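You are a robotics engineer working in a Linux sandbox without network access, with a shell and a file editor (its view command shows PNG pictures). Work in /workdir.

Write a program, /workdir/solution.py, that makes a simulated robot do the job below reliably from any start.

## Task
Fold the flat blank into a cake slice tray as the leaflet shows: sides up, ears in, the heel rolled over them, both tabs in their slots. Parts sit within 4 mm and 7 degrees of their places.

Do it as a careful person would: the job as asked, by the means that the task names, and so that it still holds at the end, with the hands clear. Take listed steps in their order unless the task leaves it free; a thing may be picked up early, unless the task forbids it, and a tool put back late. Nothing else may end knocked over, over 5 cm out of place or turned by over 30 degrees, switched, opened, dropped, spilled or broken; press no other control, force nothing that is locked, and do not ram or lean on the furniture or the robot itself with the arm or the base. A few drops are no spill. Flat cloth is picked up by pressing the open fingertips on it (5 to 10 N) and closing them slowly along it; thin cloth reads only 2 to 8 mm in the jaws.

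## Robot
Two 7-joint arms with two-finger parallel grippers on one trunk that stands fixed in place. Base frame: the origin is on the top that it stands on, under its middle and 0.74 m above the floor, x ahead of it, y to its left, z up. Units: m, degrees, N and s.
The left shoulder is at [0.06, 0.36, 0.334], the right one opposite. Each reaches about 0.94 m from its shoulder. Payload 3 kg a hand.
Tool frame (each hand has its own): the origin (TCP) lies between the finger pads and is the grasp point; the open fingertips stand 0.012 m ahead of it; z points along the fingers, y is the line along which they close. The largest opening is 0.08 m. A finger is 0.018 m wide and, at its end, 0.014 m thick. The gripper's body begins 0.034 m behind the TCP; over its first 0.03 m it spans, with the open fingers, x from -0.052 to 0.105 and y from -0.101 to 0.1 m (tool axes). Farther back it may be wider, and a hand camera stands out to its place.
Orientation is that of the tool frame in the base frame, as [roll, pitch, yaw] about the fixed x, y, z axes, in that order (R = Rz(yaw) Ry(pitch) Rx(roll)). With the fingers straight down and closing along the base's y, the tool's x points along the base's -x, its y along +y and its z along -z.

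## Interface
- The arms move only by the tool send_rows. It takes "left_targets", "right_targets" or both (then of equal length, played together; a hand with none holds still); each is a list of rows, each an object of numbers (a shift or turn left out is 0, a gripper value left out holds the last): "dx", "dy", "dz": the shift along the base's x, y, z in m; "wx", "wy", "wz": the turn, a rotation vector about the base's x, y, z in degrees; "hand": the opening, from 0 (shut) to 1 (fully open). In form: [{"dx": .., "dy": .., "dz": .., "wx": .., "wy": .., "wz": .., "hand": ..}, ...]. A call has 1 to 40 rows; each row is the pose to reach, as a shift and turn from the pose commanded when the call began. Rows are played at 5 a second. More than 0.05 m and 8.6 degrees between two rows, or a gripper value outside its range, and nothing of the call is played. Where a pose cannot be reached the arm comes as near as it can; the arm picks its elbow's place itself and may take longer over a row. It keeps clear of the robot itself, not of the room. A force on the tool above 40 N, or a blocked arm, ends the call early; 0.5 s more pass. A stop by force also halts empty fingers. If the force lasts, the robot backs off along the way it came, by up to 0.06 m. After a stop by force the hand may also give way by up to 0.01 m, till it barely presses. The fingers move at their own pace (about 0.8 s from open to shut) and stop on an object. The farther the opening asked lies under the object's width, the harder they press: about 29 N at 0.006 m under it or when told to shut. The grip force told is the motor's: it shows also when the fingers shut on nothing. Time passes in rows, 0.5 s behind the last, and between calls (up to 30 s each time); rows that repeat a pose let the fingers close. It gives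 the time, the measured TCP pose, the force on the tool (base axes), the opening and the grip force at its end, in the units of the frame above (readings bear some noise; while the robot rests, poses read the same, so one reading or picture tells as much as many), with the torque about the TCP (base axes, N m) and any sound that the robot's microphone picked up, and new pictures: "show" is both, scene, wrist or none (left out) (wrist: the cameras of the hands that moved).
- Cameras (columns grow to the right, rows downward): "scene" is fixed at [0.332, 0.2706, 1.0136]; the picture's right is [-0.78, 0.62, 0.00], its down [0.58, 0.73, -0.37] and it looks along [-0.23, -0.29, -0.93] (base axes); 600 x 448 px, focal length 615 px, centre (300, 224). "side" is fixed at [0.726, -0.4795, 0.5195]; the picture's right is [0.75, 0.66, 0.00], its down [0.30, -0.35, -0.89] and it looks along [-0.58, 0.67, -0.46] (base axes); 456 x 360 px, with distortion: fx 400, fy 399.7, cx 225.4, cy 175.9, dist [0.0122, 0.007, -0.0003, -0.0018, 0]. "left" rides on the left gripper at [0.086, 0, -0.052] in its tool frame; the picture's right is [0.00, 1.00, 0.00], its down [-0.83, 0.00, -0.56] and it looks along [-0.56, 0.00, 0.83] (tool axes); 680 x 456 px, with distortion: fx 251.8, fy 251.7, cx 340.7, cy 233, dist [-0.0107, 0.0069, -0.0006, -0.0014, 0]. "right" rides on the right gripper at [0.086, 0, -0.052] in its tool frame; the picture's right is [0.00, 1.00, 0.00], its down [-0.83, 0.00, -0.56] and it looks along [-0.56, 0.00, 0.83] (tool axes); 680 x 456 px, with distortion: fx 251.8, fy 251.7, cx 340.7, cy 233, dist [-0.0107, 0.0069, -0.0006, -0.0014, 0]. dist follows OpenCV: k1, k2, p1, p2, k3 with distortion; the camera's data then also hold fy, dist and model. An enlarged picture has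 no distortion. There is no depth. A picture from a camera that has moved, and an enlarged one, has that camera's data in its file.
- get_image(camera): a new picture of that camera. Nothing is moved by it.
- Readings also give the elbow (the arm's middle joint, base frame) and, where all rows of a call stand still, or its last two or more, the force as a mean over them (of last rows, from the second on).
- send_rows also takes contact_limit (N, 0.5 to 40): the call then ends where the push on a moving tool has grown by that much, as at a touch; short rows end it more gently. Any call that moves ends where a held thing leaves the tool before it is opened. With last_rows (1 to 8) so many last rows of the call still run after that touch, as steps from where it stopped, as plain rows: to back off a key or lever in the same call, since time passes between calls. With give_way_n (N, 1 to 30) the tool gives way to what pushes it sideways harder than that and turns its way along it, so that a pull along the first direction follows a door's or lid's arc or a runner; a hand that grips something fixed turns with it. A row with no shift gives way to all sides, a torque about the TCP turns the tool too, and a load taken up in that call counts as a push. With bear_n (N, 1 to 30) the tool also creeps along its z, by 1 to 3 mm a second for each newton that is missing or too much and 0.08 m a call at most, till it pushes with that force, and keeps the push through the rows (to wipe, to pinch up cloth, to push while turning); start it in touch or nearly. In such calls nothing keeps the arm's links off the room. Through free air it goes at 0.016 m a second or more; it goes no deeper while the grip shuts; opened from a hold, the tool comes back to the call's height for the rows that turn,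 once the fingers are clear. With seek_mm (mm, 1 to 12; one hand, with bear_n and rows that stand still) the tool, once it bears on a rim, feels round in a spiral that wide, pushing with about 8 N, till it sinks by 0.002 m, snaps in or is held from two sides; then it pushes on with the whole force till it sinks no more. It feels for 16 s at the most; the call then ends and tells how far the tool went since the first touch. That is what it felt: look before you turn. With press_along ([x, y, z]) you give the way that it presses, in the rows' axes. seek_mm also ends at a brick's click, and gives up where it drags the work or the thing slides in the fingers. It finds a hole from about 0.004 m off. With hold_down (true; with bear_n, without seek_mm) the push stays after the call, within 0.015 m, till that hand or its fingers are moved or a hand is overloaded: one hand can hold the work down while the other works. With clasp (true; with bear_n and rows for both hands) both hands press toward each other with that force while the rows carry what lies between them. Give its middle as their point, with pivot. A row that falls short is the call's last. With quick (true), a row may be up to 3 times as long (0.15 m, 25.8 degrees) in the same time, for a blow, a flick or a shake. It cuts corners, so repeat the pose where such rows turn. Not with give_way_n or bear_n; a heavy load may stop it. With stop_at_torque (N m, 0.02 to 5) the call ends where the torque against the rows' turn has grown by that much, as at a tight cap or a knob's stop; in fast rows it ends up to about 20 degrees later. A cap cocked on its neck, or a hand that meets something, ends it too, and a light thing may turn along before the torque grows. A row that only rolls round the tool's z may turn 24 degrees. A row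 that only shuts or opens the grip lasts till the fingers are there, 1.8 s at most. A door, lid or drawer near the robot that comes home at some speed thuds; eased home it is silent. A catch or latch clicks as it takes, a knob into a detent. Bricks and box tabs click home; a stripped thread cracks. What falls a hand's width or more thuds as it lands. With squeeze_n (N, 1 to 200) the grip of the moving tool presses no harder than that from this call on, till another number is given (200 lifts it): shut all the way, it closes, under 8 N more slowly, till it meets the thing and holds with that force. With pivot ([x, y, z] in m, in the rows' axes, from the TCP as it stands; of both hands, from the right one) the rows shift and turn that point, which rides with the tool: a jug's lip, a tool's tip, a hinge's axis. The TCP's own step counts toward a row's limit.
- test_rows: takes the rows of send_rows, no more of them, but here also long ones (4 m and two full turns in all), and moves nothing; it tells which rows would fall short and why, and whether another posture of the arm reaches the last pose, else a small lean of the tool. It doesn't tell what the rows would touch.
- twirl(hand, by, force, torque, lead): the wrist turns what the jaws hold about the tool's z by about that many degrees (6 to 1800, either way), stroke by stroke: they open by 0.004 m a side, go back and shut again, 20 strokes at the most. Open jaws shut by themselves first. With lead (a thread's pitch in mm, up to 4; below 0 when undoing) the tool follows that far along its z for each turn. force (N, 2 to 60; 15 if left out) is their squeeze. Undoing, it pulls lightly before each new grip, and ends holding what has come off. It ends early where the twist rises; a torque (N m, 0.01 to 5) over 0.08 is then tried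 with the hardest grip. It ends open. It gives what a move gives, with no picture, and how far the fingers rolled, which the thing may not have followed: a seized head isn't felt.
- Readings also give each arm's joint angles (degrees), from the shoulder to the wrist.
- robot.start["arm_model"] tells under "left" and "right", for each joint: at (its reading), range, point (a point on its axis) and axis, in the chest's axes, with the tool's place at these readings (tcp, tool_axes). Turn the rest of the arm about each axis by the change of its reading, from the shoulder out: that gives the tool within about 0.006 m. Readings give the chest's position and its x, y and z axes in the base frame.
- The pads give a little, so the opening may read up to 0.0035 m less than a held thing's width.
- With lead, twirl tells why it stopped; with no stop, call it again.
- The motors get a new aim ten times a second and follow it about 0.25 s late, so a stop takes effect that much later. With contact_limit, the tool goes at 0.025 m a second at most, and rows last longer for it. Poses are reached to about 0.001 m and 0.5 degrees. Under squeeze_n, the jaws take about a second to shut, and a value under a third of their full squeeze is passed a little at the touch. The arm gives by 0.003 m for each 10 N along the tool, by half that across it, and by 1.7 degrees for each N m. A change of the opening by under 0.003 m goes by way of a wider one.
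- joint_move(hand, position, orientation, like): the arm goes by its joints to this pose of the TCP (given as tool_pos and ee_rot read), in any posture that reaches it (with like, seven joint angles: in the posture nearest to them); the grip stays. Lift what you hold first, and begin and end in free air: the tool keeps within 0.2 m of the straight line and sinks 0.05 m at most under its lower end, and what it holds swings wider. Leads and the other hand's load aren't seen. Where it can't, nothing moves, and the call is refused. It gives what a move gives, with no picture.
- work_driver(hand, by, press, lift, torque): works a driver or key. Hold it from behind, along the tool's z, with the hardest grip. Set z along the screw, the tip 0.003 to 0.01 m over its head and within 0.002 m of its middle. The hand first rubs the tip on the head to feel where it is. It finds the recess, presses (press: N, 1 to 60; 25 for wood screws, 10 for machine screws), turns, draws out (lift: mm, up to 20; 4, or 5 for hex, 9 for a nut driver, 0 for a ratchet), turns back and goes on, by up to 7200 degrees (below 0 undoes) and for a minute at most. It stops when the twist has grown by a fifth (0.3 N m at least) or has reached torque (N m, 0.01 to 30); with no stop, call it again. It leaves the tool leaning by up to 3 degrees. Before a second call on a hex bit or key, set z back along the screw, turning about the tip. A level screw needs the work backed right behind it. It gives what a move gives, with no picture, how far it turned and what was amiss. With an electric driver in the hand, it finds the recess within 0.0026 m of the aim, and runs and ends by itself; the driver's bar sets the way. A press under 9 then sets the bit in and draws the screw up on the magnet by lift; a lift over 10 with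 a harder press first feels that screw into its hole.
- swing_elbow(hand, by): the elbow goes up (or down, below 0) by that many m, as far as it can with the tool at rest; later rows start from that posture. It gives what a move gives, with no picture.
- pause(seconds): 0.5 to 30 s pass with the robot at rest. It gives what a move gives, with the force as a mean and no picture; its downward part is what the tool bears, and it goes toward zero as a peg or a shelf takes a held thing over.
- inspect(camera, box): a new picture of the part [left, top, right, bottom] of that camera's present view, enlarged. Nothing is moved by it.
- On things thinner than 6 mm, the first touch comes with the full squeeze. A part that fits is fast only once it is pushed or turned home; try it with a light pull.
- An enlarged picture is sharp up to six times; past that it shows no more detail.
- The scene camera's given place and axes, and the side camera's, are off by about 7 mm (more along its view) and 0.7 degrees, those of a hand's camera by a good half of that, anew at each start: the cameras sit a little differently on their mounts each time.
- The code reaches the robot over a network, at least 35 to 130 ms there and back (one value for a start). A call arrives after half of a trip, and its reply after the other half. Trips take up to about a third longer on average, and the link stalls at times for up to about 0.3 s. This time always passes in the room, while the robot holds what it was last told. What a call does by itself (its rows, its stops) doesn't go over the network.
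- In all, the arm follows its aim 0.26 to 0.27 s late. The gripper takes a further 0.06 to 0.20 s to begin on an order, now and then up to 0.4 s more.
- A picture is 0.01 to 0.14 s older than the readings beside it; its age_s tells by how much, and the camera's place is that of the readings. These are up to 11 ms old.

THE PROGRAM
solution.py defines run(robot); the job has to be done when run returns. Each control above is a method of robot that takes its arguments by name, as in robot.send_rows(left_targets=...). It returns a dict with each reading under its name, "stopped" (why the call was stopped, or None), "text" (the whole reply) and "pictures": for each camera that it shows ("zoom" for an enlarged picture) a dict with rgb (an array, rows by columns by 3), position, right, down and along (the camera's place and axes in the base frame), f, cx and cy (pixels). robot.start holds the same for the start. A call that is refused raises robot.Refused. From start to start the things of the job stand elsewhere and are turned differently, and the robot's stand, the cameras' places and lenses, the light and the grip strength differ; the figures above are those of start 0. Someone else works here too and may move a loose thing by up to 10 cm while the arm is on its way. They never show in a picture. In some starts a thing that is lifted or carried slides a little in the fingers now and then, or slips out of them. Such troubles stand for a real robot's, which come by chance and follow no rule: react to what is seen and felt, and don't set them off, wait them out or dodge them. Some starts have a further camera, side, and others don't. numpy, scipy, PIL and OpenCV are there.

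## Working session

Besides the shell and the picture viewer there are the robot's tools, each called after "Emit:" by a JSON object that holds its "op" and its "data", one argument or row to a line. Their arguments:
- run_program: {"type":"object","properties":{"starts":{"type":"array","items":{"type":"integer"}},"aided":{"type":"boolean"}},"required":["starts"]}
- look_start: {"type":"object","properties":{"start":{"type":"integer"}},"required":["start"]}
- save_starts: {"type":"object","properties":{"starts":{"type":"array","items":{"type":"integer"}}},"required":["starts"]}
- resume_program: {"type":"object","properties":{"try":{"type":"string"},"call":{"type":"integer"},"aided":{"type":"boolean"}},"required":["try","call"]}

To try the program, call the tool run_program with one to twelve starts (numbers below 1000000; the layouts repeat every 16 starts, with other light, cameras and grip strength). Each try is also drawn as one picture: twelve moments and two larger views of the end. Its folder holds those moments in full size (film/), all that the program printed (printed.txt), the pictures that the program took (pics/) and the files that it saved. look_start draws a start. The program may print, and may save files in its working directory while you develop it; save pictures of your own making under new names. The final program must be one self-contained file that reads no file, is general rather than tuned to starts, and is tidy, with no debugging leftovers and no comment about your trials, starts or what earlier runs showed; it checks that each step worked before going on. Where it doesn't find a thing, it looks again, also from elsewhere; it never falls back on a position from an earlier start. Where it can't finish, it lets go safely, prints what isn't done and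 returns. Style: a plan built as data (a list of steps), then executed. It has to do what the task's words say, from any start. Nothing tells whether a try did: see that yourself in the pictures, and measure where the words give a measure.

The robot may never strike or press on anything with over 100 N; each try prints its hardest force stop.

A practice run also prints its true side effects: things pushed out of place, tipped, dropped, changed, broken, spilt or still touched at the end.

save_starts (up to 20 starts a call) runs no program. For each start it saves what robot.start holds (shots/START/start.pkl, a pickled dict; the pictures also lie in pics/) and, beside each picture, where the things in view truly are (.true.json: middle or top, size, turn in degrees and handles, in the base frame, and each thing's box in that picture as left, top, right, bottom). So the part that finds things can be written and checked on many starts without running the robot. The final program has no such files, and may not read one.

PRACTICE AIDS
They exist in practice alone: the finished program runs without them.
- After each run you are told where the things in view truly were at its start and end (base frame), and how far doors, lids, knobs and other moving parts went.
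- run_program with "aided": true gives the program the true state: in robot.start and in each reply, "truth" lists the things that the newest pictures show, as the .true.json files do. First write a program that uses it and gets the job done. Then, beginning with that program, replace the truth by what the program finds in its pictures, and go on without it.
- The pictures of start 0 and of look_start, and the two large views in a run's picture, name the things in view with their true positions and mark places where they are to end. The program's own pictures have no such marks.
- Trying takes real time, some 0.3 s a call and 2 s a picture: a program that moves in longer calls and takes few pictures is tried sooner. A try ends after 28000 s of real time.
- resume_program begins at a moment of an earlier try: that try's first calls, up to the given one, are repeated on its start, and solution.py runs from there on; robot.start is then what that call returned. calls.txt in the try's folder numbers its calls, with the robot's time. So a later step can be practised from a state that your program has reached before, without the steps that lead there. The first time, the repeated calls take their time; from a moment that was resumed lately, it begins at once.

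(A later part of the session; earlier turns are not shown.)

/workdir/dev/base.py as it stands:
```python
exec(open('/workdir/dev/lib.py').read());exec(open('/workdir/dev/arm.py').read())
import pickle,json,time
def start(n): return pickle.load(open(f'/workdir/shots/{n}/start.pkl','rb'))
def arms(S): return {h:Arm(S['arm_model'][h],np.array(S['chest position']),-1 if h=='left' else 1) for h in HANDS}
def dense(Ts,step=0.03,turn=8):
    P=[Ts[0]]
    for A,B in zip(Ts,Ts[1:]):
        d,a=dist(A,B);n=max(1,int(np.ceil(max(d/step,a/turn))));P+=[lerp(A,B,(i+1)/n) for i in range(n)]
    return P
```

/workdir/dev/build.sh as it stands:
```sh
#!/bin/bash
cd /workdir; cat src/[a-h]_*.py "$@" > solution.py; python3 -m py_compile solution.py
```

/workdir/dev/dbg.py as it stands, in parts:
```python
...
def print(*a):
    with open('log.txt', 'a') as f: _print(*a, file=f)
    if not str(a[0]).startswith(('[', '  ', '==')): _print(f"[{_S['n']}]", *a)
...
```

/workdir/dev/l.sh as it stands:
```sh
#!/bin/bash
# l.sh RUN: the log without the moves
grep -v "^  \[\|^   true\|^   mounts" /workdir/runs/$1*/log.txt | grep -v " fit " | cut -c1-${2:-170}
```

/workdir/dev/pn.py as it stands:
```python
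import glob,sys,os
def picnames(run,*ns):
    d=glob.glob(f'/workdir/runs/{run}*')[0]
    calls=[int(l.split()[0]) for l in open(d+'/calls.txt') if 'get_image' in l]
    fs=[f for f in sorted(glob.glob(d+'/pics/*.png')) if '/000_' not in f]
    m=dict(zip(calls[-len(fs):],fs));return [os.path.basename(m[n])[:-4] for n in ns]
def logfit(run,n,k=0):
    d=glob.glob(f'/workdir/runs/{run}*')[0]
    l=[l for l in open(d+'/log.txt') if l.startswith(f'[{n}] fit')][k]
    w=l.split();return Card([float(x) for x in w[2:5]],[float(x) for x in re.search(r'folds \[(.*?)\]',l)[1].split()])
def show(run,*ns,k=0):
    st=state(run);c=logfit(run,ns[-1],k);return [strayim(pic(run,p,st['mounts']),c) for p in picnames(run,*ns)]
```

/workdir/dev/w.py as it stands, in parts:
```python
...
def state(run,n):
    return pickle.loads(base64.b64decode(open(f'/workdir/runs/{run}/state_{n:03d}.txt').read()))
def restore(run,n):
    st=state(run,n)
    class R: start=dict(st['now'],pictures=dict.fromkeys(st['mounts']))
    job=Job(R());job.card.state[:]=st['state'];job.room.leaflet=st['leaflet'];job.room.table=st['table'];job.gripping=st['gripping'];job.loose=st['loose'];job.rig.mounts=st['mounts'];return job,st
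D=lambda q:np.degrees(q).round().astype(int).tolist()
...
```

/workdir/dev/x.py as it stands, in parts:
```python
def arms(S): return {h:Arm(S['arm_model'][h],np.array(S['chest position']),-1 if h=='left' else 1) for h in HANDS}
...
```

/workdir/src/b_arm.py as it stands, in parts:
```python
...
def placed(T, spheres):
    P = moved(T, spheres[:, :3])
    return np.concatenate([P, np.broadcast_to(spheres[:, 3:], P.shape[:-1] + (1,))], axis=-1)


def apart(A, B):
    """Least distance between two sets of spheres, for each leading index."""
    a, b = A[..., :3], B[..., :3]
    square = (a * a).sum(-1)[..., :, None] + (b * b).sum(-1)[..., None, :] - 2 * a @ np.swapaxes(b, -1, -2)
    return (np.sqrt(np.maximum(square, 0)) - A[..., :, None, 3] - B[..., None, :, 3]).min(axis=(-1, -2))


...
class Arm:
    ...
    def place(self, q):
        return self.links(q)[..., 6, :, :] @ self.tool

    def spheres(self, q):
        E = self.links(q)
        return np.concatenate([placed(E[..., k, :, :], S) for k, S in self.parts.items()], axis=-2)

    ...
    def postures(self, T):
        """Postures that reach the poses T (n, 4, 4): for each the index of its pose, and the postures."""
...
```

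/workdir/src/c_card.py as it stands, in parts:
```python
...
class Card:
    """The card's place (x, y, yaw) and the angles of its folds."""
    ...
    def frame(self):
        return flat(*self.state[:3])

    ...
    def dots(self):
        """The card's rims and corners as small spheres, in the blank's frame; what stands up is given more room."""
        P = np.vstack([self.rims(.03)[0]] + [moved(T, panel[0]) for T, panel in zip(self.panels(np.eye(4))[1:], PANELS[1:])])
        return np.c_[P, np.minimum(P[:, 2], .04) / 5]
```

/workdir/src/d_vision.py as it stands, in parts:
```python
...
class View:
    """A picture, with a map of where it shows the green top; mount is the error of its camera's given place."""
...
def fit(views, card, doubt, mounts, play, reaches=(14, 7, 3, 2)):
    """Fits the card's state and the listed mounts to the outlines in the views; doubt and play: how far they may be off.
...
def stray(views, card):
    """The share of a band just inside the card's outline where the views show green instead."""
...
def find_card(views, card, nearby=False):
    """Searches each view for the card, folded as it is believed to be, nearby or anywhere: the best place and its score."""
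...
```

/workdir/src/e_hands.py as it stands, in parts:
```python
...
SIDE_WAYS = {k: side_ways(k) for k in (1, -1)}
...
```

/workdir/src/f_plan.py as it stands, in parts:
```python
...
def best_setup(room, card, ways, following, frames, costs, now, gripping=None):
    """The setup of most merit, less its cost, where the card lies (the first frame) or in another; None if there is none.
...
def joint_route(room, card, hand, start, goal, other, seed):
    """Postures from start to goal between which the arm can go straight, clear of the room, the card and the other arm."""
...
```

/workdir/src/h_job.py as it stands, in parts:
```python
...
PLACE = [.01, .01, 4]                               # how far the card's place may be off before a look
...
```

Emit:
{"op": "run_program", "data": {
  "starts": [1010],
  "aided": true
}}

```text
start 1010: the program ran to its end; ended at 982 s after 491 calls; force stops 0; side effects: none; picture: runs/085_start1010/film.png
truly, at the start (base frame, m): cake slice blank middle [0.086, -0.157, 0.001], turned -87.0 degrees; leaflet middle [0.376, -0.102, 0.133], turned -85.0 degrees
truly, at the end (base frame, m): cake slice blank middle [0.267, 0.222, 0.001], turned -30.0 degrees
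truly, parts that move: cake slice blank right side turns from 90 (shut) to 0 (open) degrees: -0 at the start, -0 to 117.5 on the way, 88.6 at the end; cake slice blank left side turns from 90 (shut) to 0 (open) degrees: -0 at the start, -0 to 117.6 on the way, 87.4 at the end; cake slice blank heel wall turns from 90 (shut) to 0 (open) degrees: -0 at the start, -0.1 to 90.8 on the way, 90.3 at the end; cake slice blank left ear turns from 107 (shut) to 0 (open) degrees: -0 at the start, -0 to 107 on the way, 106.9 at the end; cake slice blank right ear turns from 107 (shut) to 0 (open) degrees: -0 at the start, -0 to 107 on the way, 107 at the end; cake slice blank wall top turns from 90 (shut) to 0 (open) degrees: -0 at the start, -0 to 105.4 on the way, 87.4 at the end; cake slice blank inner wall turns from 90 (shut) to 0 (open) degrees: -0 at the start, -0.1 to 106.2 on the way, 92.6 at the end
[341] REFUSED joint_move was refused: it found no way there; nothing moved {'left': [0, -40, 0, 135, 0, 85, 0], 'right': [43, 31, 46, 131, -62, 30, 80]} right [45.0, 35.0, 46.0, 128.0, -64.0, 33.0, 85.0] [0.025 0.183 0.076]
[341] REFUSED joint_move was refused: it found no way there; nothing moved {'left': [0, -40, 0, 135, 0, 85, 0], 'right': [43, 31, 46, 131, -62, 30, 80]} right [44.0, 34.0, 47.0, 128.0, -64.0, 32.0, 84.0] [0.026 0.185 0.085]
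[341] REFUSED joint_move was refused: it found no way there; nothing moved {'left': [0, -40, 0, 135, 0, 85, 0], 'right': [43, 31, 46, 131, -62, 30, 80]} right [44.0, 35.0, 46.0, 128.0, -64.0, 33.0, 84.0] [0.028 0.181 0.078]
[342] REFUSED joint_move was refused: it found no way there; nothing moved {'left': [0, -40, 0, 135, 0, 85, 0], 'right': [42, 29, 48, 132, -59, 30, 78]} right [45.0, 37.0, 47.0, 127.0, -65.0, 34.0, 86.0] [0.021 0.186 0.072]
[342] REFUSED joint_move was refused: it found no way there; nothing moved {'left': [0, -40, 0, 135, 0, 85, 0], 'right': [42, 29, 48, 132, -59, 30, 78]} right [45.0, 37.0, 47.0, 127.0, -65.0, 34.0, 86.0] [0.021 0.186 0.072]
[342] REFUSED joint_move was refused: it found no way there; nothing moved {'left': [0, -40, 0, 135, 0, 85, 0], 'right': [42, 29, 48, 132, -59, 30, 78]} right [45.0, 37.0, 47.0, 127.0, -65.0, 34.0, 86.0] [0.021 0.186 0.072]
[342] raise the heel wall: the right arm does not get to its posture
[485] the tray is folded
```

```bash
cd /workdir && dev/l.sh 085 230; sed -n 80,140p dev/dbg.py; ls runs/084_start1010/pics | tail -50 | tr '\n' ' '
```

```text
== [0] find the blank and the leaflet t 2
[4] leaflet [ 0.28  -0.121] 7 score 0.83
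[4] find_card [-0.005 -0.17   2.   ] score 0.89
[4] find_card [-0.005 -0.17   2.   ] score 0.89
== [4] measure the blank and the cameras t 10
[7] find_card [-0.005 -0.163  3.333] score 0.84
[22] find_card [-0.005 -0.163  3.333] score 0.84
[24] leaflet [ 0.28 -0.11] 4 score 0.99
== [24] fold the left side up t 53
[26] leaflet [ 0.28  -0.115] 5 score 0.67
[26] setup L of 1: None t 56
[26] setup L of 30133: ease 11 merit -6 [ 0.054 -0.155] 30 tip left 90 way 1 [[-20, 27, 81, 157, -57, 32, -55], [85, 11, 20, 164, 147, -6, 17]] t 74
[26] setup L of 1: None t 74
[26] leg left way 15/20 steps 6/6 to [ 0.054 -0.155] 30 q [29, 33, 55, 134, -46, 45, -165]
[42] setup L of 1: ease 1 merit -26 [ 0.045 -0.149] 25 tip left 90 way 1 [[-9, 8, 76, 160, -22, 20, -85], [86, 12, 21, 163, 147, -7, 25]] t 110
[42] leg left way 18/20 steps 2/2 to [ 0.054 -0.155] 30 q [30, 34, 45, 131, -65, 30, -100]
[52] setup L of 1: ease 12 merit -4 [ 0.052 -0.153] 29 tip left 90 way 1 [[-21, 27, 81, 157, -57, 32, -56], [85, 11, 20, 164, 147, -6, 19]] t 121
== [95] fold the right side up t 209
[97] leaflet [ 0.28  -0.115] 4 score 0.72
[97] setup R of 1: None t 211
[97] setup R of 30133: ease 20 merit 13 [0.29  0.308] -110 tip right 90 way 1 [[85, 20, -5, 130, 4, 30, -10], [32, 18, -32, 153, -139, -14, -58]] t 227
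[97] setup R of 1: None t 227
[97] leg right way 9/12 steps 8/16 to [ 0.07  -0.137] -5 q [73, 14, 9, 155, 149, -20, -25]
[112] setup R of 1: None t 253
[112] leg right way 9/12 steps 6/16 to [ 0.093 -0.147] -25 q [59, 12, 16, 159, 153, -20, -7]
[122] setup R of 1: None t 266
[122] leg left way 1/12 steps 9/16 to [ 0.165 -0.094] -60 q [30, 40, 56, 132, -43, 36, -81]
[140] setup R of 1: None t 300
[140] leg left way 9/12 steps 16/16 to [0.18 0.15] -90 q [10, 66, 68, 119, -75, 50, -9]
[154] setup R of 1: None t 328
[154] leg right way 9/12 steps 14/14 to [0.29  0.308] -110 q [41, 16, 35, 148, -3, 25, -124]
[172] setup R of 1: ease 20 merit 12 [0.29  0.308] -109 tip right 90 way 1 [[56, 21, 23, 131, -16, 30, 2], [32, 18, -32, 153, -139, -14, -57]] t 359
== [211] turn the left ear in t 452
[213] leaflet [ 0.275 -0.094] -7 score 0.56
[213] setup ears of 1: None t 455
[213] setup ears of 30133: ease 8 merit -3 [0.175 0.07 ] -80 tip right -90 way 1 [[97, 14, -46, 148, -156, -24, 109], [114, 12, -55, 152, -155, -23, -135]] t 470
[213] setup ears of 1: None t 470
[213] leg right way 5/9 steps 12/16 to [0.195 0.18 ] -100 q [57, 62, 26, 64, -38, 62, -72]
[237] setup ears of 1: None t 525
[237] leg right way 6/9 steps 4/8 to [0.177 0.14 ] -85 q [38, 42, 38, 111, -24, 38, -80]
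[250] setup ears of 1: None t 540
[250] leg right way 2/9 steps 5/5 to [0.175 0.07 ] -80 q [41, 33, 33, 126, -41, 20, 14]
[264] setup ears of 1: ease 8 merit -5 [0.174 0.07 ] -80 tip right 90 way 0 [[97, 13, -46, 148, -156, -24, 110], [114, 12, -56, 153, -155, -23, 45]] t 558
== [292] turn the right ear in t 626
== [300] raise the heel wall t 650
[302] leaflet [ 0.333 -0.19 ] 31 score 0.47
[302] setup heel of 1: None t 653
[302] setup heel of 30133: ease 9 merit -2 [0.225 0.154] 60 tip left 90 way 0 [[53, 14, -54, 150, -152, -24, 34], [83, 4, -9, 145, 1, 31, 103]] t 671
[302] setup heel of 1: None t 671
[304] setup heel of 1: None t 696
[304] leg right way 2/9 steps 6/16 to [0.089 0.131] -45 q [39, 27, 36, 138, -39, 14, -2]
[329] setup heel of 1: None t 791
[329] leg right way 0/9 steps 2/16 to [0.077 0.139] -40 q [14, 4, 48, 159, -8, 19, -64]
[332] LEAFLET MOVED [0.376, -0.102, 0.133] [0.379, -0.102, 0.133] -86.0
[335] setup heel of 1: None t 809
  no leg
[336] setup heel of 1: None t 812
[336] leg right way 8/9 steps 7/16 to [0.09 0.16] -0 q [45, 37, 47, 127, -65, 34, 86]
REFUSED joint_move was refused: it found no way there; nothing moved {'left': [0, -40, 0, 135, 0, 85, 0], 'right': [43, 31, 46, 131, -62, 30, 80]} right [45.0, 35.0, 46.0, 128.0, -64.0, 33.0, 85.0] [0.025 0.183 0.076]
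REFUSED joint_move was refused: it found no way there; nothing moved {'left': [0, -40, 0, 135, 0, 85, 0], 'right': [43, 31, 46, 131, -62, 30, 80]} right [44.0, 34.0, 47.0, 128.0, -64.0, 32.0, 84.0] [0.026 0.185 0.085]
REFUSED joint_move was refused: it found no way there; nothing moved {'left': [0, -40, 0, 135, 0, 85, 0], 'right': [43, 31, 46, 131, -62, 30, 80]} right [44.0, 35.0, 46.0, 128.0, -64.0, 33.0, 84.0] [0.028 0.181 0.078]
REFUSED joint_move was refused: it found no way there; nothing moved {'left': [0, -40, 0, 135, 0, 85, 0], 'right': [42, 29, 48, 132, -59, 30, 78]} right [45.0, 37.0, 47.0, 127.0, -65.0, 34.0, 86.0] [0.021 0.186 0.072]
REFUSED joint_move was refused: it found no way there; nothing moved {'left': [0, -40, 0, 135, 0, 85, 0], 'right': [42, 29, 48, 132, -59, 30, 78]} right [45.0, 37.0, 47.0, 127.0, -65.0, 34.0, 86.0] [0.021 0.186 0.072]
REFUSED joint_move was refused: it found no way there; nothing moved {'left': [0, -40, 0, 135, 0, 85, 0], 'right': [42, 29, 48, 132, -59, 30, 78]} right [45.0, 37.0, 47.0, 127.0, -65.0, 34.0, 86.0] [0.021 0.186 0.072]
raise the heel wall: the right arm does not get to its posture
== [344] raise the heel wall t 847
[346] leaflet [ 0.189 -0.057] -32 score 0.31
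[346] setup heel of 1: None t 850
[346] setup heel of 30133: ease 9 merit -4 [0.225 0.154] 60 tip left 90 way 0 [[53, 14, -54, 150, -152, -24, 34], [83, 4, -9, 145, 1, 31, 103]] t 865
[346] setup heel of 1: None t 865
[346] leg right way 8/9 steps 7/16 to [0.08  0.153] -5 q [28, 56, 67, 125, -83, 54, 92]
[360] setup heel of 1: None t 906
[360] leg right way 8/9 steps 4/15 to [0.1   0.147] 5 q [25, 53, 65, 130, -83, 45, 70]
[370] setup heel of 1: None t 928
[370] leg right way 5/9 steps 7/14 to [0.146 0.163] 35 q [20, 52, 66, 133, -83, 43, -127]
[384] setup heel of 1: None t 959
[384] leg right way 0/9 steps 8/8 to [0.225 0.154] 60 q [15, 67, 68, 95, -67, 67, -108]
[391] setup heel of 1: ease 9 merit -6 [0.225 0.154] 60 tip left 90 way 0 [[53, 14, -54, 150, -152, -24, 34], [83, 4, -9, 145, 1, 31, 104]] t 982
== [450] roll the heel over the ears t 1138
== [452] press the tabs into their slots t 1152
== [463] take the hands off t 1179
== [472] see that the tray holds t 1195
== [472] put the arms away t 1195
the tray is folded
Job.recover = _drec

import pickle as _p, base64 as _b
def _wrap(i, name, step):
    def f(job, *a):
        print(f"== [{_S['n']}] {name} t {_t.time() - _S['t0']:.0f}"); _S['ang'] = i >= 7
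        su = job.setup and dict(vars(job.setup), ways=_wn(job.setup.ways), way=job.setup.ways[1].index(job.setup.way))
        st = dict(at=i, n=_S['n'], state=job.card.state, loose=job.loose, gripping=job.gripping, setup=su, leaflet=job.room.leaflet, table=job.room.table,
                  mounts=job.rig.mounts, clicks=job.rig.clicks, at_work=job.at_work, now={k: v for k, v in job.rig.now.items() if k not in ('pictures', 'truth', 'text')})
        open(f"state_{_S['n']:03d}.txt", 'w').write(_b.b64encode(_p.dumps(st)).decode())
        try: return step(job, *a)
        except Trouble: raise
        except Exception:
            import traceback; print('CRASH', traceback.format_exc()); raise
    return f
PLAN = [(n, _wrap(i, n, s), a, b) for i, (n, s, a, b) in enumerate(PLAN)]
def _resume(robot, code):
    st = _p.loads(_b.b64decode(code))
    class R:
        start = dict(st['now'], pictures=dict.fromkeys(st['mounts']))
        def __getattr__(self, k): return getattr(robot, k)
    job = Job(R()); job.card.state[:] = st['state']; job.loose = st['loose']; job.gripping = st['gripping']; job.room.leaflet = st['leaflet']; job.room.table = st['table']; job.rig.mounts = st['mounts']; job.rig.clicks = st['clicks']; job.at_work = st.get('at_work', job.at_work)
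    if st['setup']:
        job.setup = Setup.__new__(Setup); w = _WAYS[st['setup']['ways']]; vars(job.setup).update(st['setup'], ways=w, way=w[1][st['setup']['way']])
    _S['n'] = st['n']; return job, st['at']
def where(job, tag='', cam=None):
    job.rig.view(cam or 'scene'); B, f, tilt = _true(); E = np.linalg.inv(job.card.frame) @ B
    print(f'where {tag}: heel', (E[:2, 3] * 1000).round(1), 'tip', ((E @ [.175, 0, 0, 1])[:2] * 1000 - [175, 0]).round(1), f'yaw {yaw_of(E):.0f}', np.nan_to_num(f, nan=-99).round(), 'tilt', tilt)
152_right.json 152_right.png 162_left.json 162_left.png 173_left.json 173_left.png 176_left.json 176_left.png 188_left.json 188_left.png 196_right.json 196_right.png 207_right.json 207_right.png 216_left.json 216_left.png 217_right.json 217_right.png 219_left.json 219_left.png 220_right.json 220_right.png 221_scene.json 221_scene.png 222_side.json 222_side.png 223_left.json 223_left.png 225_right.json 225_right.png 226_scene.json 226_scene.png 227_side.json 227_side.png 228_left.json 228_left.png 229_right.json 229_right.png 230_scene.json 230_scene.png 231_side.json 231_side.png 232_left.json 232_left.png 233_right.json 233_right.png 234_scene.json 234_scene.png 235_side.json 235_side.png 
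```

```bash
cd /workdir && cat dev/sim.py; cat dev/dry.py | head -80
```

```text
exec(open('/workdir/dev/w.py').read())
rng=np.random.default_rng(int(os.environ.get('SEED',0)))
def fake(job):
    rig=job.rig
    def setq(h,q):
        rig.now[h+'_joint angles']=np.degrees(q);T=rig.arms[h].place(q)
        rig.now[h+'_tool_pos']=T[:3,3];rig.now[h+'_ee_rot']=Rotation.from_matrix(T[:3,:3]).as_euler('xyz',degrees=True)
    def go(h,*poses,**k):
        q=rig.joints(h)[None]
        for T in dense([rig.pose(h),*poses],.02)[1:]: q=rig.arms[h].solve(q,T,10)[0]
        setq(h,q[0])
    def travel(room,card,h,q):
        rig.lift(h)
        if ROUTE: joint_route(room,card,h,rig.joints(h),q,rig.joints(OTHER[h]),0)
        setq(h,q)
    rig.play=lambda h,p,*a,**k:go(h,*p);rig.go=go;rig.travel=travel;rig.unload=lambda h:None;rig.press=lambda *a:None;rig.jaws=lambda *a,**k:None;rig.gap=lambda h:.017
    job.watch_leaflet=job.fixed_views=lambda *a:None
    job.look=lambda *a,**k:None
    drag=job.drag
    def d(hand,way,frames):
        A=job.card.frame;drag(hand,way,frames);B=job.card.frame
        turn=(yaw_of(B)-yaw_of(A)+180)%360-180;p=(B@way.poses[-1])[:3,3]
        job.card.put(about(p,Z,-turn*rng.uniform(.15,.4)+rng.normal())@shifted(B,np.r_[rng.normal(size=2)*.001,0]))
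    job.drag=d
    leg=job.leg
    def l(frames,ways):
        r=leg(frames,ways)
        job.log.append('x' if not r else f"{r[0][0]}{ways.index(r[1])}:{len(r[3])}/{len(frames)}")
        return r
    def scout():
        for h in HANDS: job.park(h)
        job.log.append('SCOUT');b=job.room.sides[1]<.6;job.room.sides[1]=.6;return b
    job.scout=scout
    job.leg=l;job.log=[]
    return go
ROUTE=int(os.environ.get('ROUTE',0))
def sim(n,upto=4):
    job=world(n);go=fake(job)
    job.card.state[:3]+=rng.normal(size=3)*[.001,.001,.5]
    for h in HANDS: job.park(h)
    for name,ways,foll,folds in (('L',SIDE_WAYS[1],SIDE_WAYS[-1],[57,0,0,0]),('R',SIDE_WAYS[-1],None,[57,57,0,0]),('ears',EARS_WAYS,HEEL_WAYS,[90,90,88,88]),('heel',HEEL_WAYS,None,[90]*4))[:upto]:
        t=time.time();job.log=[]
        try: job.take_stations(ways,foll)
        except Trouble as e: print(n,name,'TROUBLE',e,job.card.state[:3],' '.join(job.log));return
        s=job.setup
        print(n,name,f'ease {s.ease*1000:.0f} merit {s.merit*1000:.0f}',job.card.state[:3],s.tip,s.facing,'|',' '.join(job.log),f't {time.time()-t:.0f}',flush=True)
        if name=='ears': job.grip(s.tip)
        job.card.folds[:4]=folds
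if __name__=='__main__':
    for n in sys.argv[1:]: sim(int(n))
#!/usr/bin/env python3
"""Kinematic dry run of solution.py on a saved start."""
import sys,pickle,json,io,contextlib
exec(open('/workdir/dev/base.py').read())
class Fake:
    class Refused(Exception):pass
    def __init__(s,n):
        s.start=start(n)
        s.start['truth']=json.load(open(f'/workdir/shots/{n}/pics/000_scene.true.json'))['things']
        s.A=arms(s.start)
        s.q={h:s.A[h].at.copy() for h in HANDS};s.cmd={h:s.A[h].place(s.q[h]) for h in HANDS};s.gap={h:.08 for h in HANDS};s.n=0
    def reply(s):
        s.n+=1;r=dict(s.start);r['text']=''
        for h in HANDS:
            T=s.A[h].place(s.q[h]);r[h+'_tool_pos']=list(T[:3,3]);r[h+'_ee_rot']=list(rpy(T));r[h+'_joint angles']=list(np.degrees(s.q[h]));r[h+'_finger_gap']=s.gap[h]
        r['pictures']=dict(r['pictures'],zoom=r['pictures']['scene']);return r
    def joint_move(s,hand,position,orientation,like=None):
        T=pose(position,Rot.from_euler('xyz',orientation,degrees=True).as_matrix())
        q,e=s.A[hand].solve(np.radians([like]) if like else s.q[hand][None],T,40);s.q[hand]=q[0];s.cmd[hand]=T;return s.reply()
    def send_rows(s,**k):
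        for h in HANDS:
            C=s.cmd[h].copy();worst=0;lim=99
            for r in k.get(h+'_targets',[]):
                T=pose(C[:3,3]+[r['dx'],r['dy'],r['dz']],Rot.from_rotvec(np.radians([r['wx'],r['wy'],r['wz']])).as_matrix()@C[:3,:3])
                q,e=s.A[h].solve(s.q[h][None],T,20);s.q[h]=q[0];s.cmd[h]=T;worst=max(worst,e[0])
                lim=min(lim,s.A[h].margin(q[0]))
                if 'hand' in r:s.gap[h]=r['hand']*.08
            if worst>1e-3 or lim<4: print('DRY',s.n+1,h,'err',round(worst,4),'margin',round(lim,1),np.degrees(s.q[h]).round(),file=sys.stderr)
        return s.reply()
    def __getattr__(s,k): return lambda **kw: s.reply()
if __name__=='__main__':
    g={};exec(open('/workdir/solution.py').read(),g)
    f=Fake(int(sys.argv[1]))
    if len(sys.argv)>2: g['run'](f)
    else:
        with contextlib.redirect_stdout(io.StringIO()): g['run'](f)
    print('end',{h:np.degrees(f.q[h]).round() for h in HANDS})
```

```bash
cd /workdir && cat dev/w.py dev/v.py; ls runs/084_start1010/pics/*.png | xargs -n1 basename | tr '\n' ' '; cat runs/084_start1010/pics/207_right.json
```

```text
import os
os.environ['OMP_NUM_THREADS']=os.environ['OPENBLAS_NUM_THREADS']='1'
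import glob,pickle,base64,time,json,sys
for _f in sorted(glob.glob('/workdir/src/[a-h]_*.py')): exec(open(_f).read())
np.set_printoptions(precision=3,suppress=True,linewidth=200)
def state(run,n):
    return pickle.loads(base64.b64decode(open(f'/workdir/runs/{run}/state_{n:03d}.txt').read()))
def restore(run,n):
    st=state(run,n)
    class R: start=dict(st['now'],pictures=dict.fromkeys(st['mounts']))
    job=Job(R());job.card.state[:]=st['state'];job.room.leaflet=st['leaflet'];job.room.table=st['table'];job.gripping=st['gripping'];job.loose=st['loose'];job.rig.mounts=st['mounts'];return job,st
D=lambda q:np.degrees(q).round().astype(int).tolist()
def start(n): return pickle.load(open(f'/workdir/shots/{n}/start.pkl','rb'))
BEHIND={0:(-.11,-.03,174,.36),8:(-.07,0.01,180,.41),10:(-.10,.05,176,.355),15:(-.065,.04,179,.36)}
REAR={2:-.155,5:-.105,14:-.12,9:-.08}
def truth(n):
    th=json.load(open(f'/workdir/shots/{n}/pics/000_scene.true.json'))['things']
    t=th[0];B=flat(*t['centre'][:2],t['yaw']+90)@pose([-.0875,0,0])
    if n in BEHIND: x,y,a,e=BEHIND[n];return B,flat(x,y,a)
    t=[t for t in th if t['name']=='leaflet'][0]
    return B,flat(*t['centre'][:2],t['yaw']+90)@pose([-.0965,0,0])
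def world(n):
    class R: start=globals()['start'](n)
    job=Job(R());B,L=truth(n);job.card.put(B);job.room.leaflet=L;half,depth=Room.LEAFLET[:2]
    job.room.note_on_table(moved(L,np.array([[depth,half,0],[depth,-half,0]])));job.room.note_on_table(moved(B,job.card.dots()[:,:3]));return job
exec(open('/workdir/dev/study.py').read());exec(open('/workdir/src/c_card.py').read());exec(open('/workdir/src/d_vision.py').read())
import glob
def load(f):
    f=f.replace('.png','');p=json.load(open(f+'.json'));p['rgb']=cv2.imread(f+'.png')[:,:,::-1].copy();return p
def draw(view,card,k=1):
    im=cv2.resize(view.rgb[:,:,::-1].astype(np.uint8),None,fx=k,fy=k,interpolation=cv2.INTER_CUBIC)
    panel,P,n=view.silhouette(card)
    if len(P):
        px=view.project(moved(card.panels()[panel],P[:,None])[:,0]);off=view.edges(px,n,4)
        for p,o in zip(px,off): cv2.circle(im,tuple(np.int32((p+.5)*k*16-8)),20,(0,255,255) if abs(o)<1.5 else (0,0,255),-1,cv2.LINE_AA,4)
    return im
def sheet(ims,cols,W=640,name='a'):
    H=int(W*.7);o=[]
    for im in ims:
        k=min(W/im.shape[1],H/im.shape[0]);im=cv2.resize(im,None,fx=k,fy=k,interpolation=cv2.INTER_AREA);c=np.zeros((H,W,3),np.uint8);c[:im.shape[0],:im.shape[1]]=im[:H,:W];o.append(c)
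    while len(o)%cols:o.append(o[0]*0)
    cv2.imwrite(f'/workdir/view/{name}.png',np.vstack([np.hstack(o[i:i+cols]) for i in range(0,len(o),cols)]))
import pickle,base64
def state(run,n=None):
    fs=sorted(glob.glob(f'/workdir/runs/{run}*/state_*.txt'))
    f=fs[-1] if n is None else [x for x in fs if int(x[-7:-4])==n][0]
    return pickle.loads(base64.b64decode(open(f).read()))
def pic(run,name,mounts):
    f=glob.glob(f'/workdir/runs/{run}*/pics/{name}*.png')[0];return View(load(f),mounts[f.split('_')[-1][:-4]])
def strayim(v,c):
    im=draw(v,c);depth=cv2.distanceTransform(v.cover(c)[2::4,2::4].copy(),cv2.DIST_L2,3);band=(depth>3.5)&(depth<7)
    im[band&(v.green>.85)]=(255,0,255);return im
exec(open('/workdir/dev/pn.py').read())
000_left.png 000_right.png 000_scene.png 000_side.png 004_scene.png 005_side.png 009_left.png 012_left.png 016_left.png 023_right.png 027_right.png 030_right.png 031_scene.png 032_side.png 033_scene.png 034_side.png 043_left.png 054_left.png 057_left.png 069_left.png 087_right.png 088_left.png 095_left.png 096_right.png 112_left.png 113_right.png 121_right.png 122_left.png 123_scene.png 124_side.png 132_right.png 140_right.png 141_right.png 152_right.png 162_left.png 173_left.png 176_left.png 188_left.png 196_right.png 207_right.png 216_left.png 217_right.png 219_left.png 220_right.png 221_scene.png 222_side.png 223_left.png 225_right.png 226_scene.png 227_side.png 228_left.png 229_right.png 230_scene.png 231_side.png 232_left.png 233_right.png 234_scene.png 235_side.png {"position": [0.3015, 0.2346, 0.1402], "right": [-0.039, -0.9993, -0.0004], "down": [-0.721, 0.0278, 0.6923], "along": [-0.6918, 0.0273, -0.7215], "f": 251.8, "cx": 340.7, "cy": 233.0, "fy": 251.7, "dist": [-0.0107, 0.0069, -0.0006, -0.0014, 0], "model": "radial", "age_s":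 0.021}
```

```bash
cd /workdir && python3 - <<'E'
from PIL import Image, ImageDraw
import glob,os
fs=sorted(glob.glob('runs/084_start1010/pics/*.png'))
fs=[f for f in fs if 160<=int(os.path.basename(f)[:3])<=222]
W,H=453,304
im=Image.new('RGB',(W*3,H*((len(fs)+2)//3)))
for i,f in enumerate(fs):
    a=Image.open(f).convert('RGB').resize((W,H)); ImageDraw.Draw(a).text((4,4),os.path.basename(f),fill='yellow'); im.paste(a,(i%3*W,i//3*H))
im.save('view/f1010.png')
E
```

```text
(no output)
```

View /workdir/view/f1010.png

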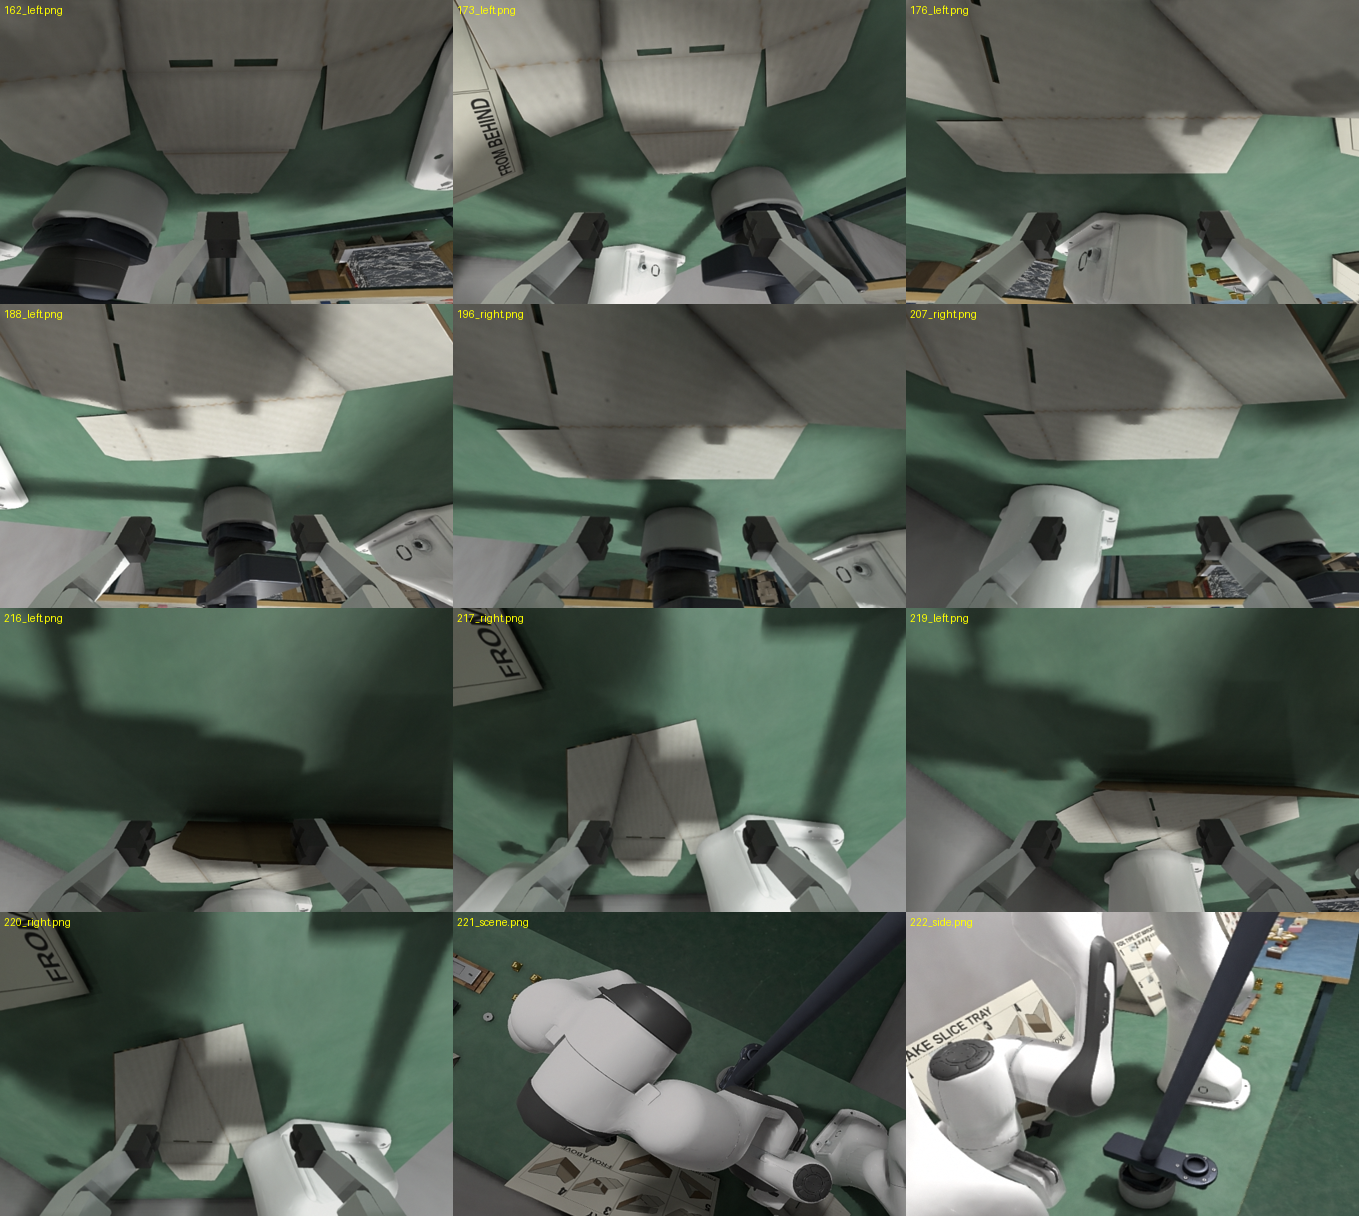

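```bash
cd /workdir && cat > dev/f1010.py <<'E'
exec(open('/workdir/dev/w.py').read())
def load(f):
    p=json.load(open(f+'.json'));p['rgb']=cv2.imread(f+'.png')[:,:,::-1].copy();return p
st=state('085_start1010',95)
for n,guess in (('196_right',(.18,.15,-90)),('207_right',(.29,.308,-105)),('217_right',(.21,.317,-94)),('220_right',(.21,.317,-94))):
    v=View(load('/workdir/runs/084_start1010/pics/'+n),st['mounts']['right'])
    c=Card(guess,[57,0,0,0,0,0,0]); p,s=find_card([v],c,True); c.state[:3]=p
    c,d,l,_=fit([v],c,np.r_[PLACE,5,[1e-3]*6],[],(.001,.15)); print(n,p,s,c.state,l,stray([v],c),v.camera[:3,3])
E
python3 dev/f1010.py; for n in 216_left 217_right 219_left 220_right; do cat runs/084_start1010/pics/$n.json | cut -c1-170; echo; done
```

```text
196_right [  0.174   0.151 -86.   ] 0.27970418 [  0.176   0.15  -86.042  56.255  -0.      0.     -0.     -0.      0.      0.   ] 0.456 0.0 [0.215 0.087 0.108]
207_right [   0.288    0.307 -109.   ] 0.33846155 [   0.288    0.308 -108.748   56.612    0.       0.       0.      -0.      -0.      -0.   ] 0.508 0.0 [0.301 0.235 0.14 ]
217_right [  0.212   0.319 -94.   ] 0.5113611 [  0.212   0.318 -94.293  55.561   0.      0.      0.      0.      0.      0.   ] 0.964 0.0 [0.153 0.077 0.154]
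220_right [  0.212   0.319 -94.   ] 0.5231419 [  0.211   0.318 -94.213  55.794   0.      0.      0.      0.      0.      0.   ] 0.984 0.0 [0.153 0.077 0.154]
{"position": [0.3916, 0.2823, 0.0992], "right": [-0.327, -0.9449, -0.0074], "down": [-0.7829, 0.2666, 0.5622], "along": [-0.5293, 0.1897, -0.827], "f": 251.8, "cx": 340.7

{"position": [0.1528, 0.0775, 0.154], "right": [-0.9997, 0.0248, 0.0003], "down": [0.0207, 0.8273, 0.5614], "along": [0.0137, 0.5613, -0.8276], "f": 251.8, "cx": 340.7, "

{"position": [0.3914, 0.282, 0.1538], "right": [-0.3264, -0.9452, -0.0073], "down": [-0.7833, 0.2662, 0.5619], "along": [-0.5292, 0.1891, -0.8272], "f": 251.8, "cx": 340.

{"position": [0.1528, 0.0774, 0.154], "right": [-0.9997, 0.0249, 0.0003], "down": [0.0207, 0.8273, 0.5614], "along": [0.0138, 0.5613, -0.8276], "f": 251.8, "cx": 340.7, "
```

```bash
cd /workdir && cat > solution.py <<'E'
import numpy as np
def run(robot):
    s = robot.start
    for h in ('left', 'right'):
        print(h, s[h + '_tool_pos'], s[h + '_ee_rot'], s[h + '_joint angles'], s[h + '_ft_force'])
    for cam in ('scene', 'left', 'right', 'side'):
        r = robot.get_image(camera=cam)
        print(cam, [(t['centre'], t['yaw']) for t in r.get('truth', []) if t['name'] == 'cake slice blank'])
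E
```

```text
(no output)
```

Emit:
{"op": "resume_program", "data": {
  "try": "084_start1010",
  "call": 184,
  "aided": true
}}

```text
start 1010: the program ran to its end; ended at 405 s after 4 calls; force stops 0; side effects: none; picture: runs/086_start1010/film.png
truly, at the start (base frame, m): cake slice blank middle [0.086, -0.157, 0.001], turned -87.0 degrees; leaflet middle [0.376, -0.102, 0.133], turned -85.0 degrees
truly, at the end (base frame, m): cake slice blank middle [0.255, 0.227, 0.001], turned 163.0 degrees; cake slice blank left ear middle [0.36, 0.301, 0.025], turned to 0.1 degrees (shut 107.0, open 0.0); cake slice blank heel wall middle [0.29, 0.339, 0.001], turned to 0.0 degrees (shut 90.0, open 0.0); cake slice blank wall top middle [0.299, 0.37, 0.001], turned to 0.7 degrees (shut 90.0, open 0.0); cake slice blank left side middle [0.296, 0.208, 0.026], turned to 56.4 degrees (shut 90.0, open 0.0); cake slice blank inner wall middle [0.308, 0.399, 0.001], turned to -0.0 degrees (shut 90.0, open 0.0); cake slice blank right side middle [0.197, 0.234, 0.001], turned to 0.0 degrees (shut 90.0, open 0.0); cake slice blank right ear middle [0.198, 0.347, 0.001], turned to 0.1 degrees (shut 107.0, open 0.0); leaflet middle [0.376, -0.102, 0.133], turned -85.0 degrees
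truly, parts that move: cake slice blank right side turns from 90 (shut) to 0 (open) degrees: -0 at the start, -0 to 0.1 on the way, 0 at the end; cake slice blank left side turns from 90 (shut) to 0 (open) degrees: -0 at the start, -0 to 118.3 on the way, 56.4 at the end; cake slice blank heel wall turns from 90 (shut) to 0 (open) degrees: -0 at the start, -0 to -0 on the way, 0 at the end; cake slice blank left ear turns from 107 (shut) to 0 (open) degrees: -0 at the start, -0 to 0.1 on the way, 0.1 at the end; cake slice blank right ear turns from 107 (shut) to 0 (open) degrees: -0 at the start, -0 to 0.1 on the way, 0.1 at the end; cake slice blank wall top turns from 90 (shut) to 0 (open) degrees: -0 at the start, -0 to 0.8 on the way, 0.7 at the end; cake slice blank inner wall turns from 90 (shut) to 0 (open) degrees: -0 at the start, -0 to -0 on the way, -0 at the end
left [0.3669, 0.3001, 0.0602] [-177.6, -9.9, -7.2] [30.7, 14.5, -30.5, 152.5, -129.4, -7.6, -55.1] [0.8, 0.7, 0.6]
right [0.1542, 0.164, 0.1021] [180.0, -0.1, -91.4] [55.5, 21.7, 23.1, 130.4, -16.5, 30.6, 2.8] [0.3, -0.3, 0.4]
scene [([0.255, 0.227, 0.001], 163.0)]
left [([0.255, 0.227, 0.001], 163.0)]
right [([0.255, 0.227, 0.001], 163.0)]
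side [([0.255, 0.227, 0.001], 163.0)]
```

```bash
cd /workdir && dev/build.sh && cat > dev/g1010.py <<'E'
exec(open('/workdir/dev/w.py').read())
job,st=restore('085_start1010',95)
job.card.state[:]=[.288,.308,-108.7,56.5,0,0,0,0,0,0]
arm=job.rig.arms['left']
q184=np.radians([30.7, 14.5, -30.5, 152.5, -129.4, -7.6, -55.1]); qr=np.radians([55.5, 21.7, 23.1, 130.4, -16.5, 30.6, 2.8])
s=best_setup(job.room,job.card,SIDE_WAYS[-1],None,job.card.frame[None],np.zeros(1),{'left':arm.parked,'right':qr})
print(s.ease,s.merit,SIDE_WAYS[-1][1].index(s.way),D(s.postures['left']),D(s.postures['right']))
goal=s.postures['left']
O=placed(job.card.frame,job.card.dots())
for q in np.linspace(q184,goal,8): print(D(q),arm.place(q)[:3,3],apart(arm.spheres(q),O).round(4))
for seed in range(3):
    way=joint_route(job.room,job.card,'left',arm.parked,goal,qr,seed)
    print('seed',seed,[D(q) for q in way])
    Q=np.vstack([np.linspace(a,b,12) for a,b in zip(way,way[1:])])
    print((apart(arm.spheres(Q),O)*1000).round())
E
python3 dev/g1010.py
```

```text
0.02 0.013335426286301914 1 [32, 18, -32, 154, -139, -14, -57] [56, 21, 23, 131, -16, 30, 2]
[31, 15, -30, 152, -129, -8, -55] [0.367 0.3   0.06 ] -0.0121
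[31, 15, -31, 153, -131, -8, -55] [0.358 0.301 0.057] -0.0119
[31, 16, -31, 153, -132, -9, -56] [0.35  0.303 0.055] -0.0053
[31, 16, -31, 153, -134, -10, -56] [0.342 0.304 0.053] 0.0035
[31, 17, -31, 153, -135, -11, -56] [0.333 0.306 0.051] 0.0117
[31, 17, -31, 153, -136, -12, -57] [0.325 0.307 0.05 ] 0.0189
[32, 18, -31, 154, -138, -13, -57] [0.317 0.309 0.048] 0.0271
[32, 18, -32, 154, -139, -14, -57] [0.308 0.312 0.047] 0.0359
seed 0 [[0, -40, 0, 135, 0, 85, 0], [3, -44, 3, 128, -53, 70, -4], [3, -45, 5, 134, -107, 23, -14], [8, -43, 16, 157, -128, 6, -1], [20, -10, -15, 148, -137, -9, -26], [30, -4, -25, 144, -142, -16, -54], [32, 18, -32, 154, -139, -14, -57]]
[291. 291. 292. 292. 292. 292. 292. 292. 292. 292. 292. 292. 292. 292. 292. 292. 292. 292. 292. 292. 292. 292. 292. 292. 292. 292. 292. 292. 292. 293. 293. 293. 293. 293. 293. 288. 288. 281. 274.
 265. 256. 246. 236. 225. 211. 197. 181. 166. 166. 165. 164. 163. 162. 161. 160. 159. 158. 157. 156. 155. 155. 134. 113.  93.  73.  54.  38.  24.  14.  12.  21.  36.]
seed 1 [[0, -40, 0, 135, 0, 85, 0], [22, -30, 7, 154, -38, 48, -13], [24, -28, 7, 155, -44, 44, -17], [27, -22, 2, 156, -65, 27, -35], [9, -20, -3, 161, -124, -12, -38], [32, 18, -32, 154, -139, -14, -57]]
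[291. 292. 292. 293. 293. 293. 292. 291. 276. 262. 249. 235. 235. 235. 234. 234. 233. 232. 232. 231. 231. 230. 230. 229. 229. 228. 228. 227. 226. 225. 223. 221. 219. 217. 215. 213. 213. 210. 207.
 204. 199. 194. 189. 181. 171. 161. 151. 142. 142. 126. 110.  94.  78.  63.  50.  38.  25.  17.  21.  36.]
seed 2 [[0, -40, 0, 135, 0, 85, 0], [40, -12, 0, 134, -3, 89, -40], [40, -24, 2, 147, -58, 59, -39], [39, -21, 4, 146, -67, 54, -40], [32, -12, 11, 143, -97, 38, -45], [18, -30, 8, 151, -121, 10, -48], [17, -17, -9, 155, -136, -12, -53], [32, 18, -32, 154, -139, -14, -57]]
[291. 292. 293. 293. 292. 292. 291. 291. 279. 263. 248. 232. 232. 238. 241. 242. 243. 246. 251. 256. 263. 269. 277. 284. 284. 284. 284. 285. 285. 285. 285. 285. 285. 285. 285. 286. 286. 286. 286.
 286. 286. 287. 287. 287. 287. 287. 288. 288. 288. 288. 289. 289. 290. 290. 291. 291. 291. 291. 291. 292. 292. 292. 284. 271. 258. 246. 234. 222. 209. 194. 180. 166. 166. 145. 125. 105.  85.  67.
  50.  35.  23.  16.  22.  36.]
```

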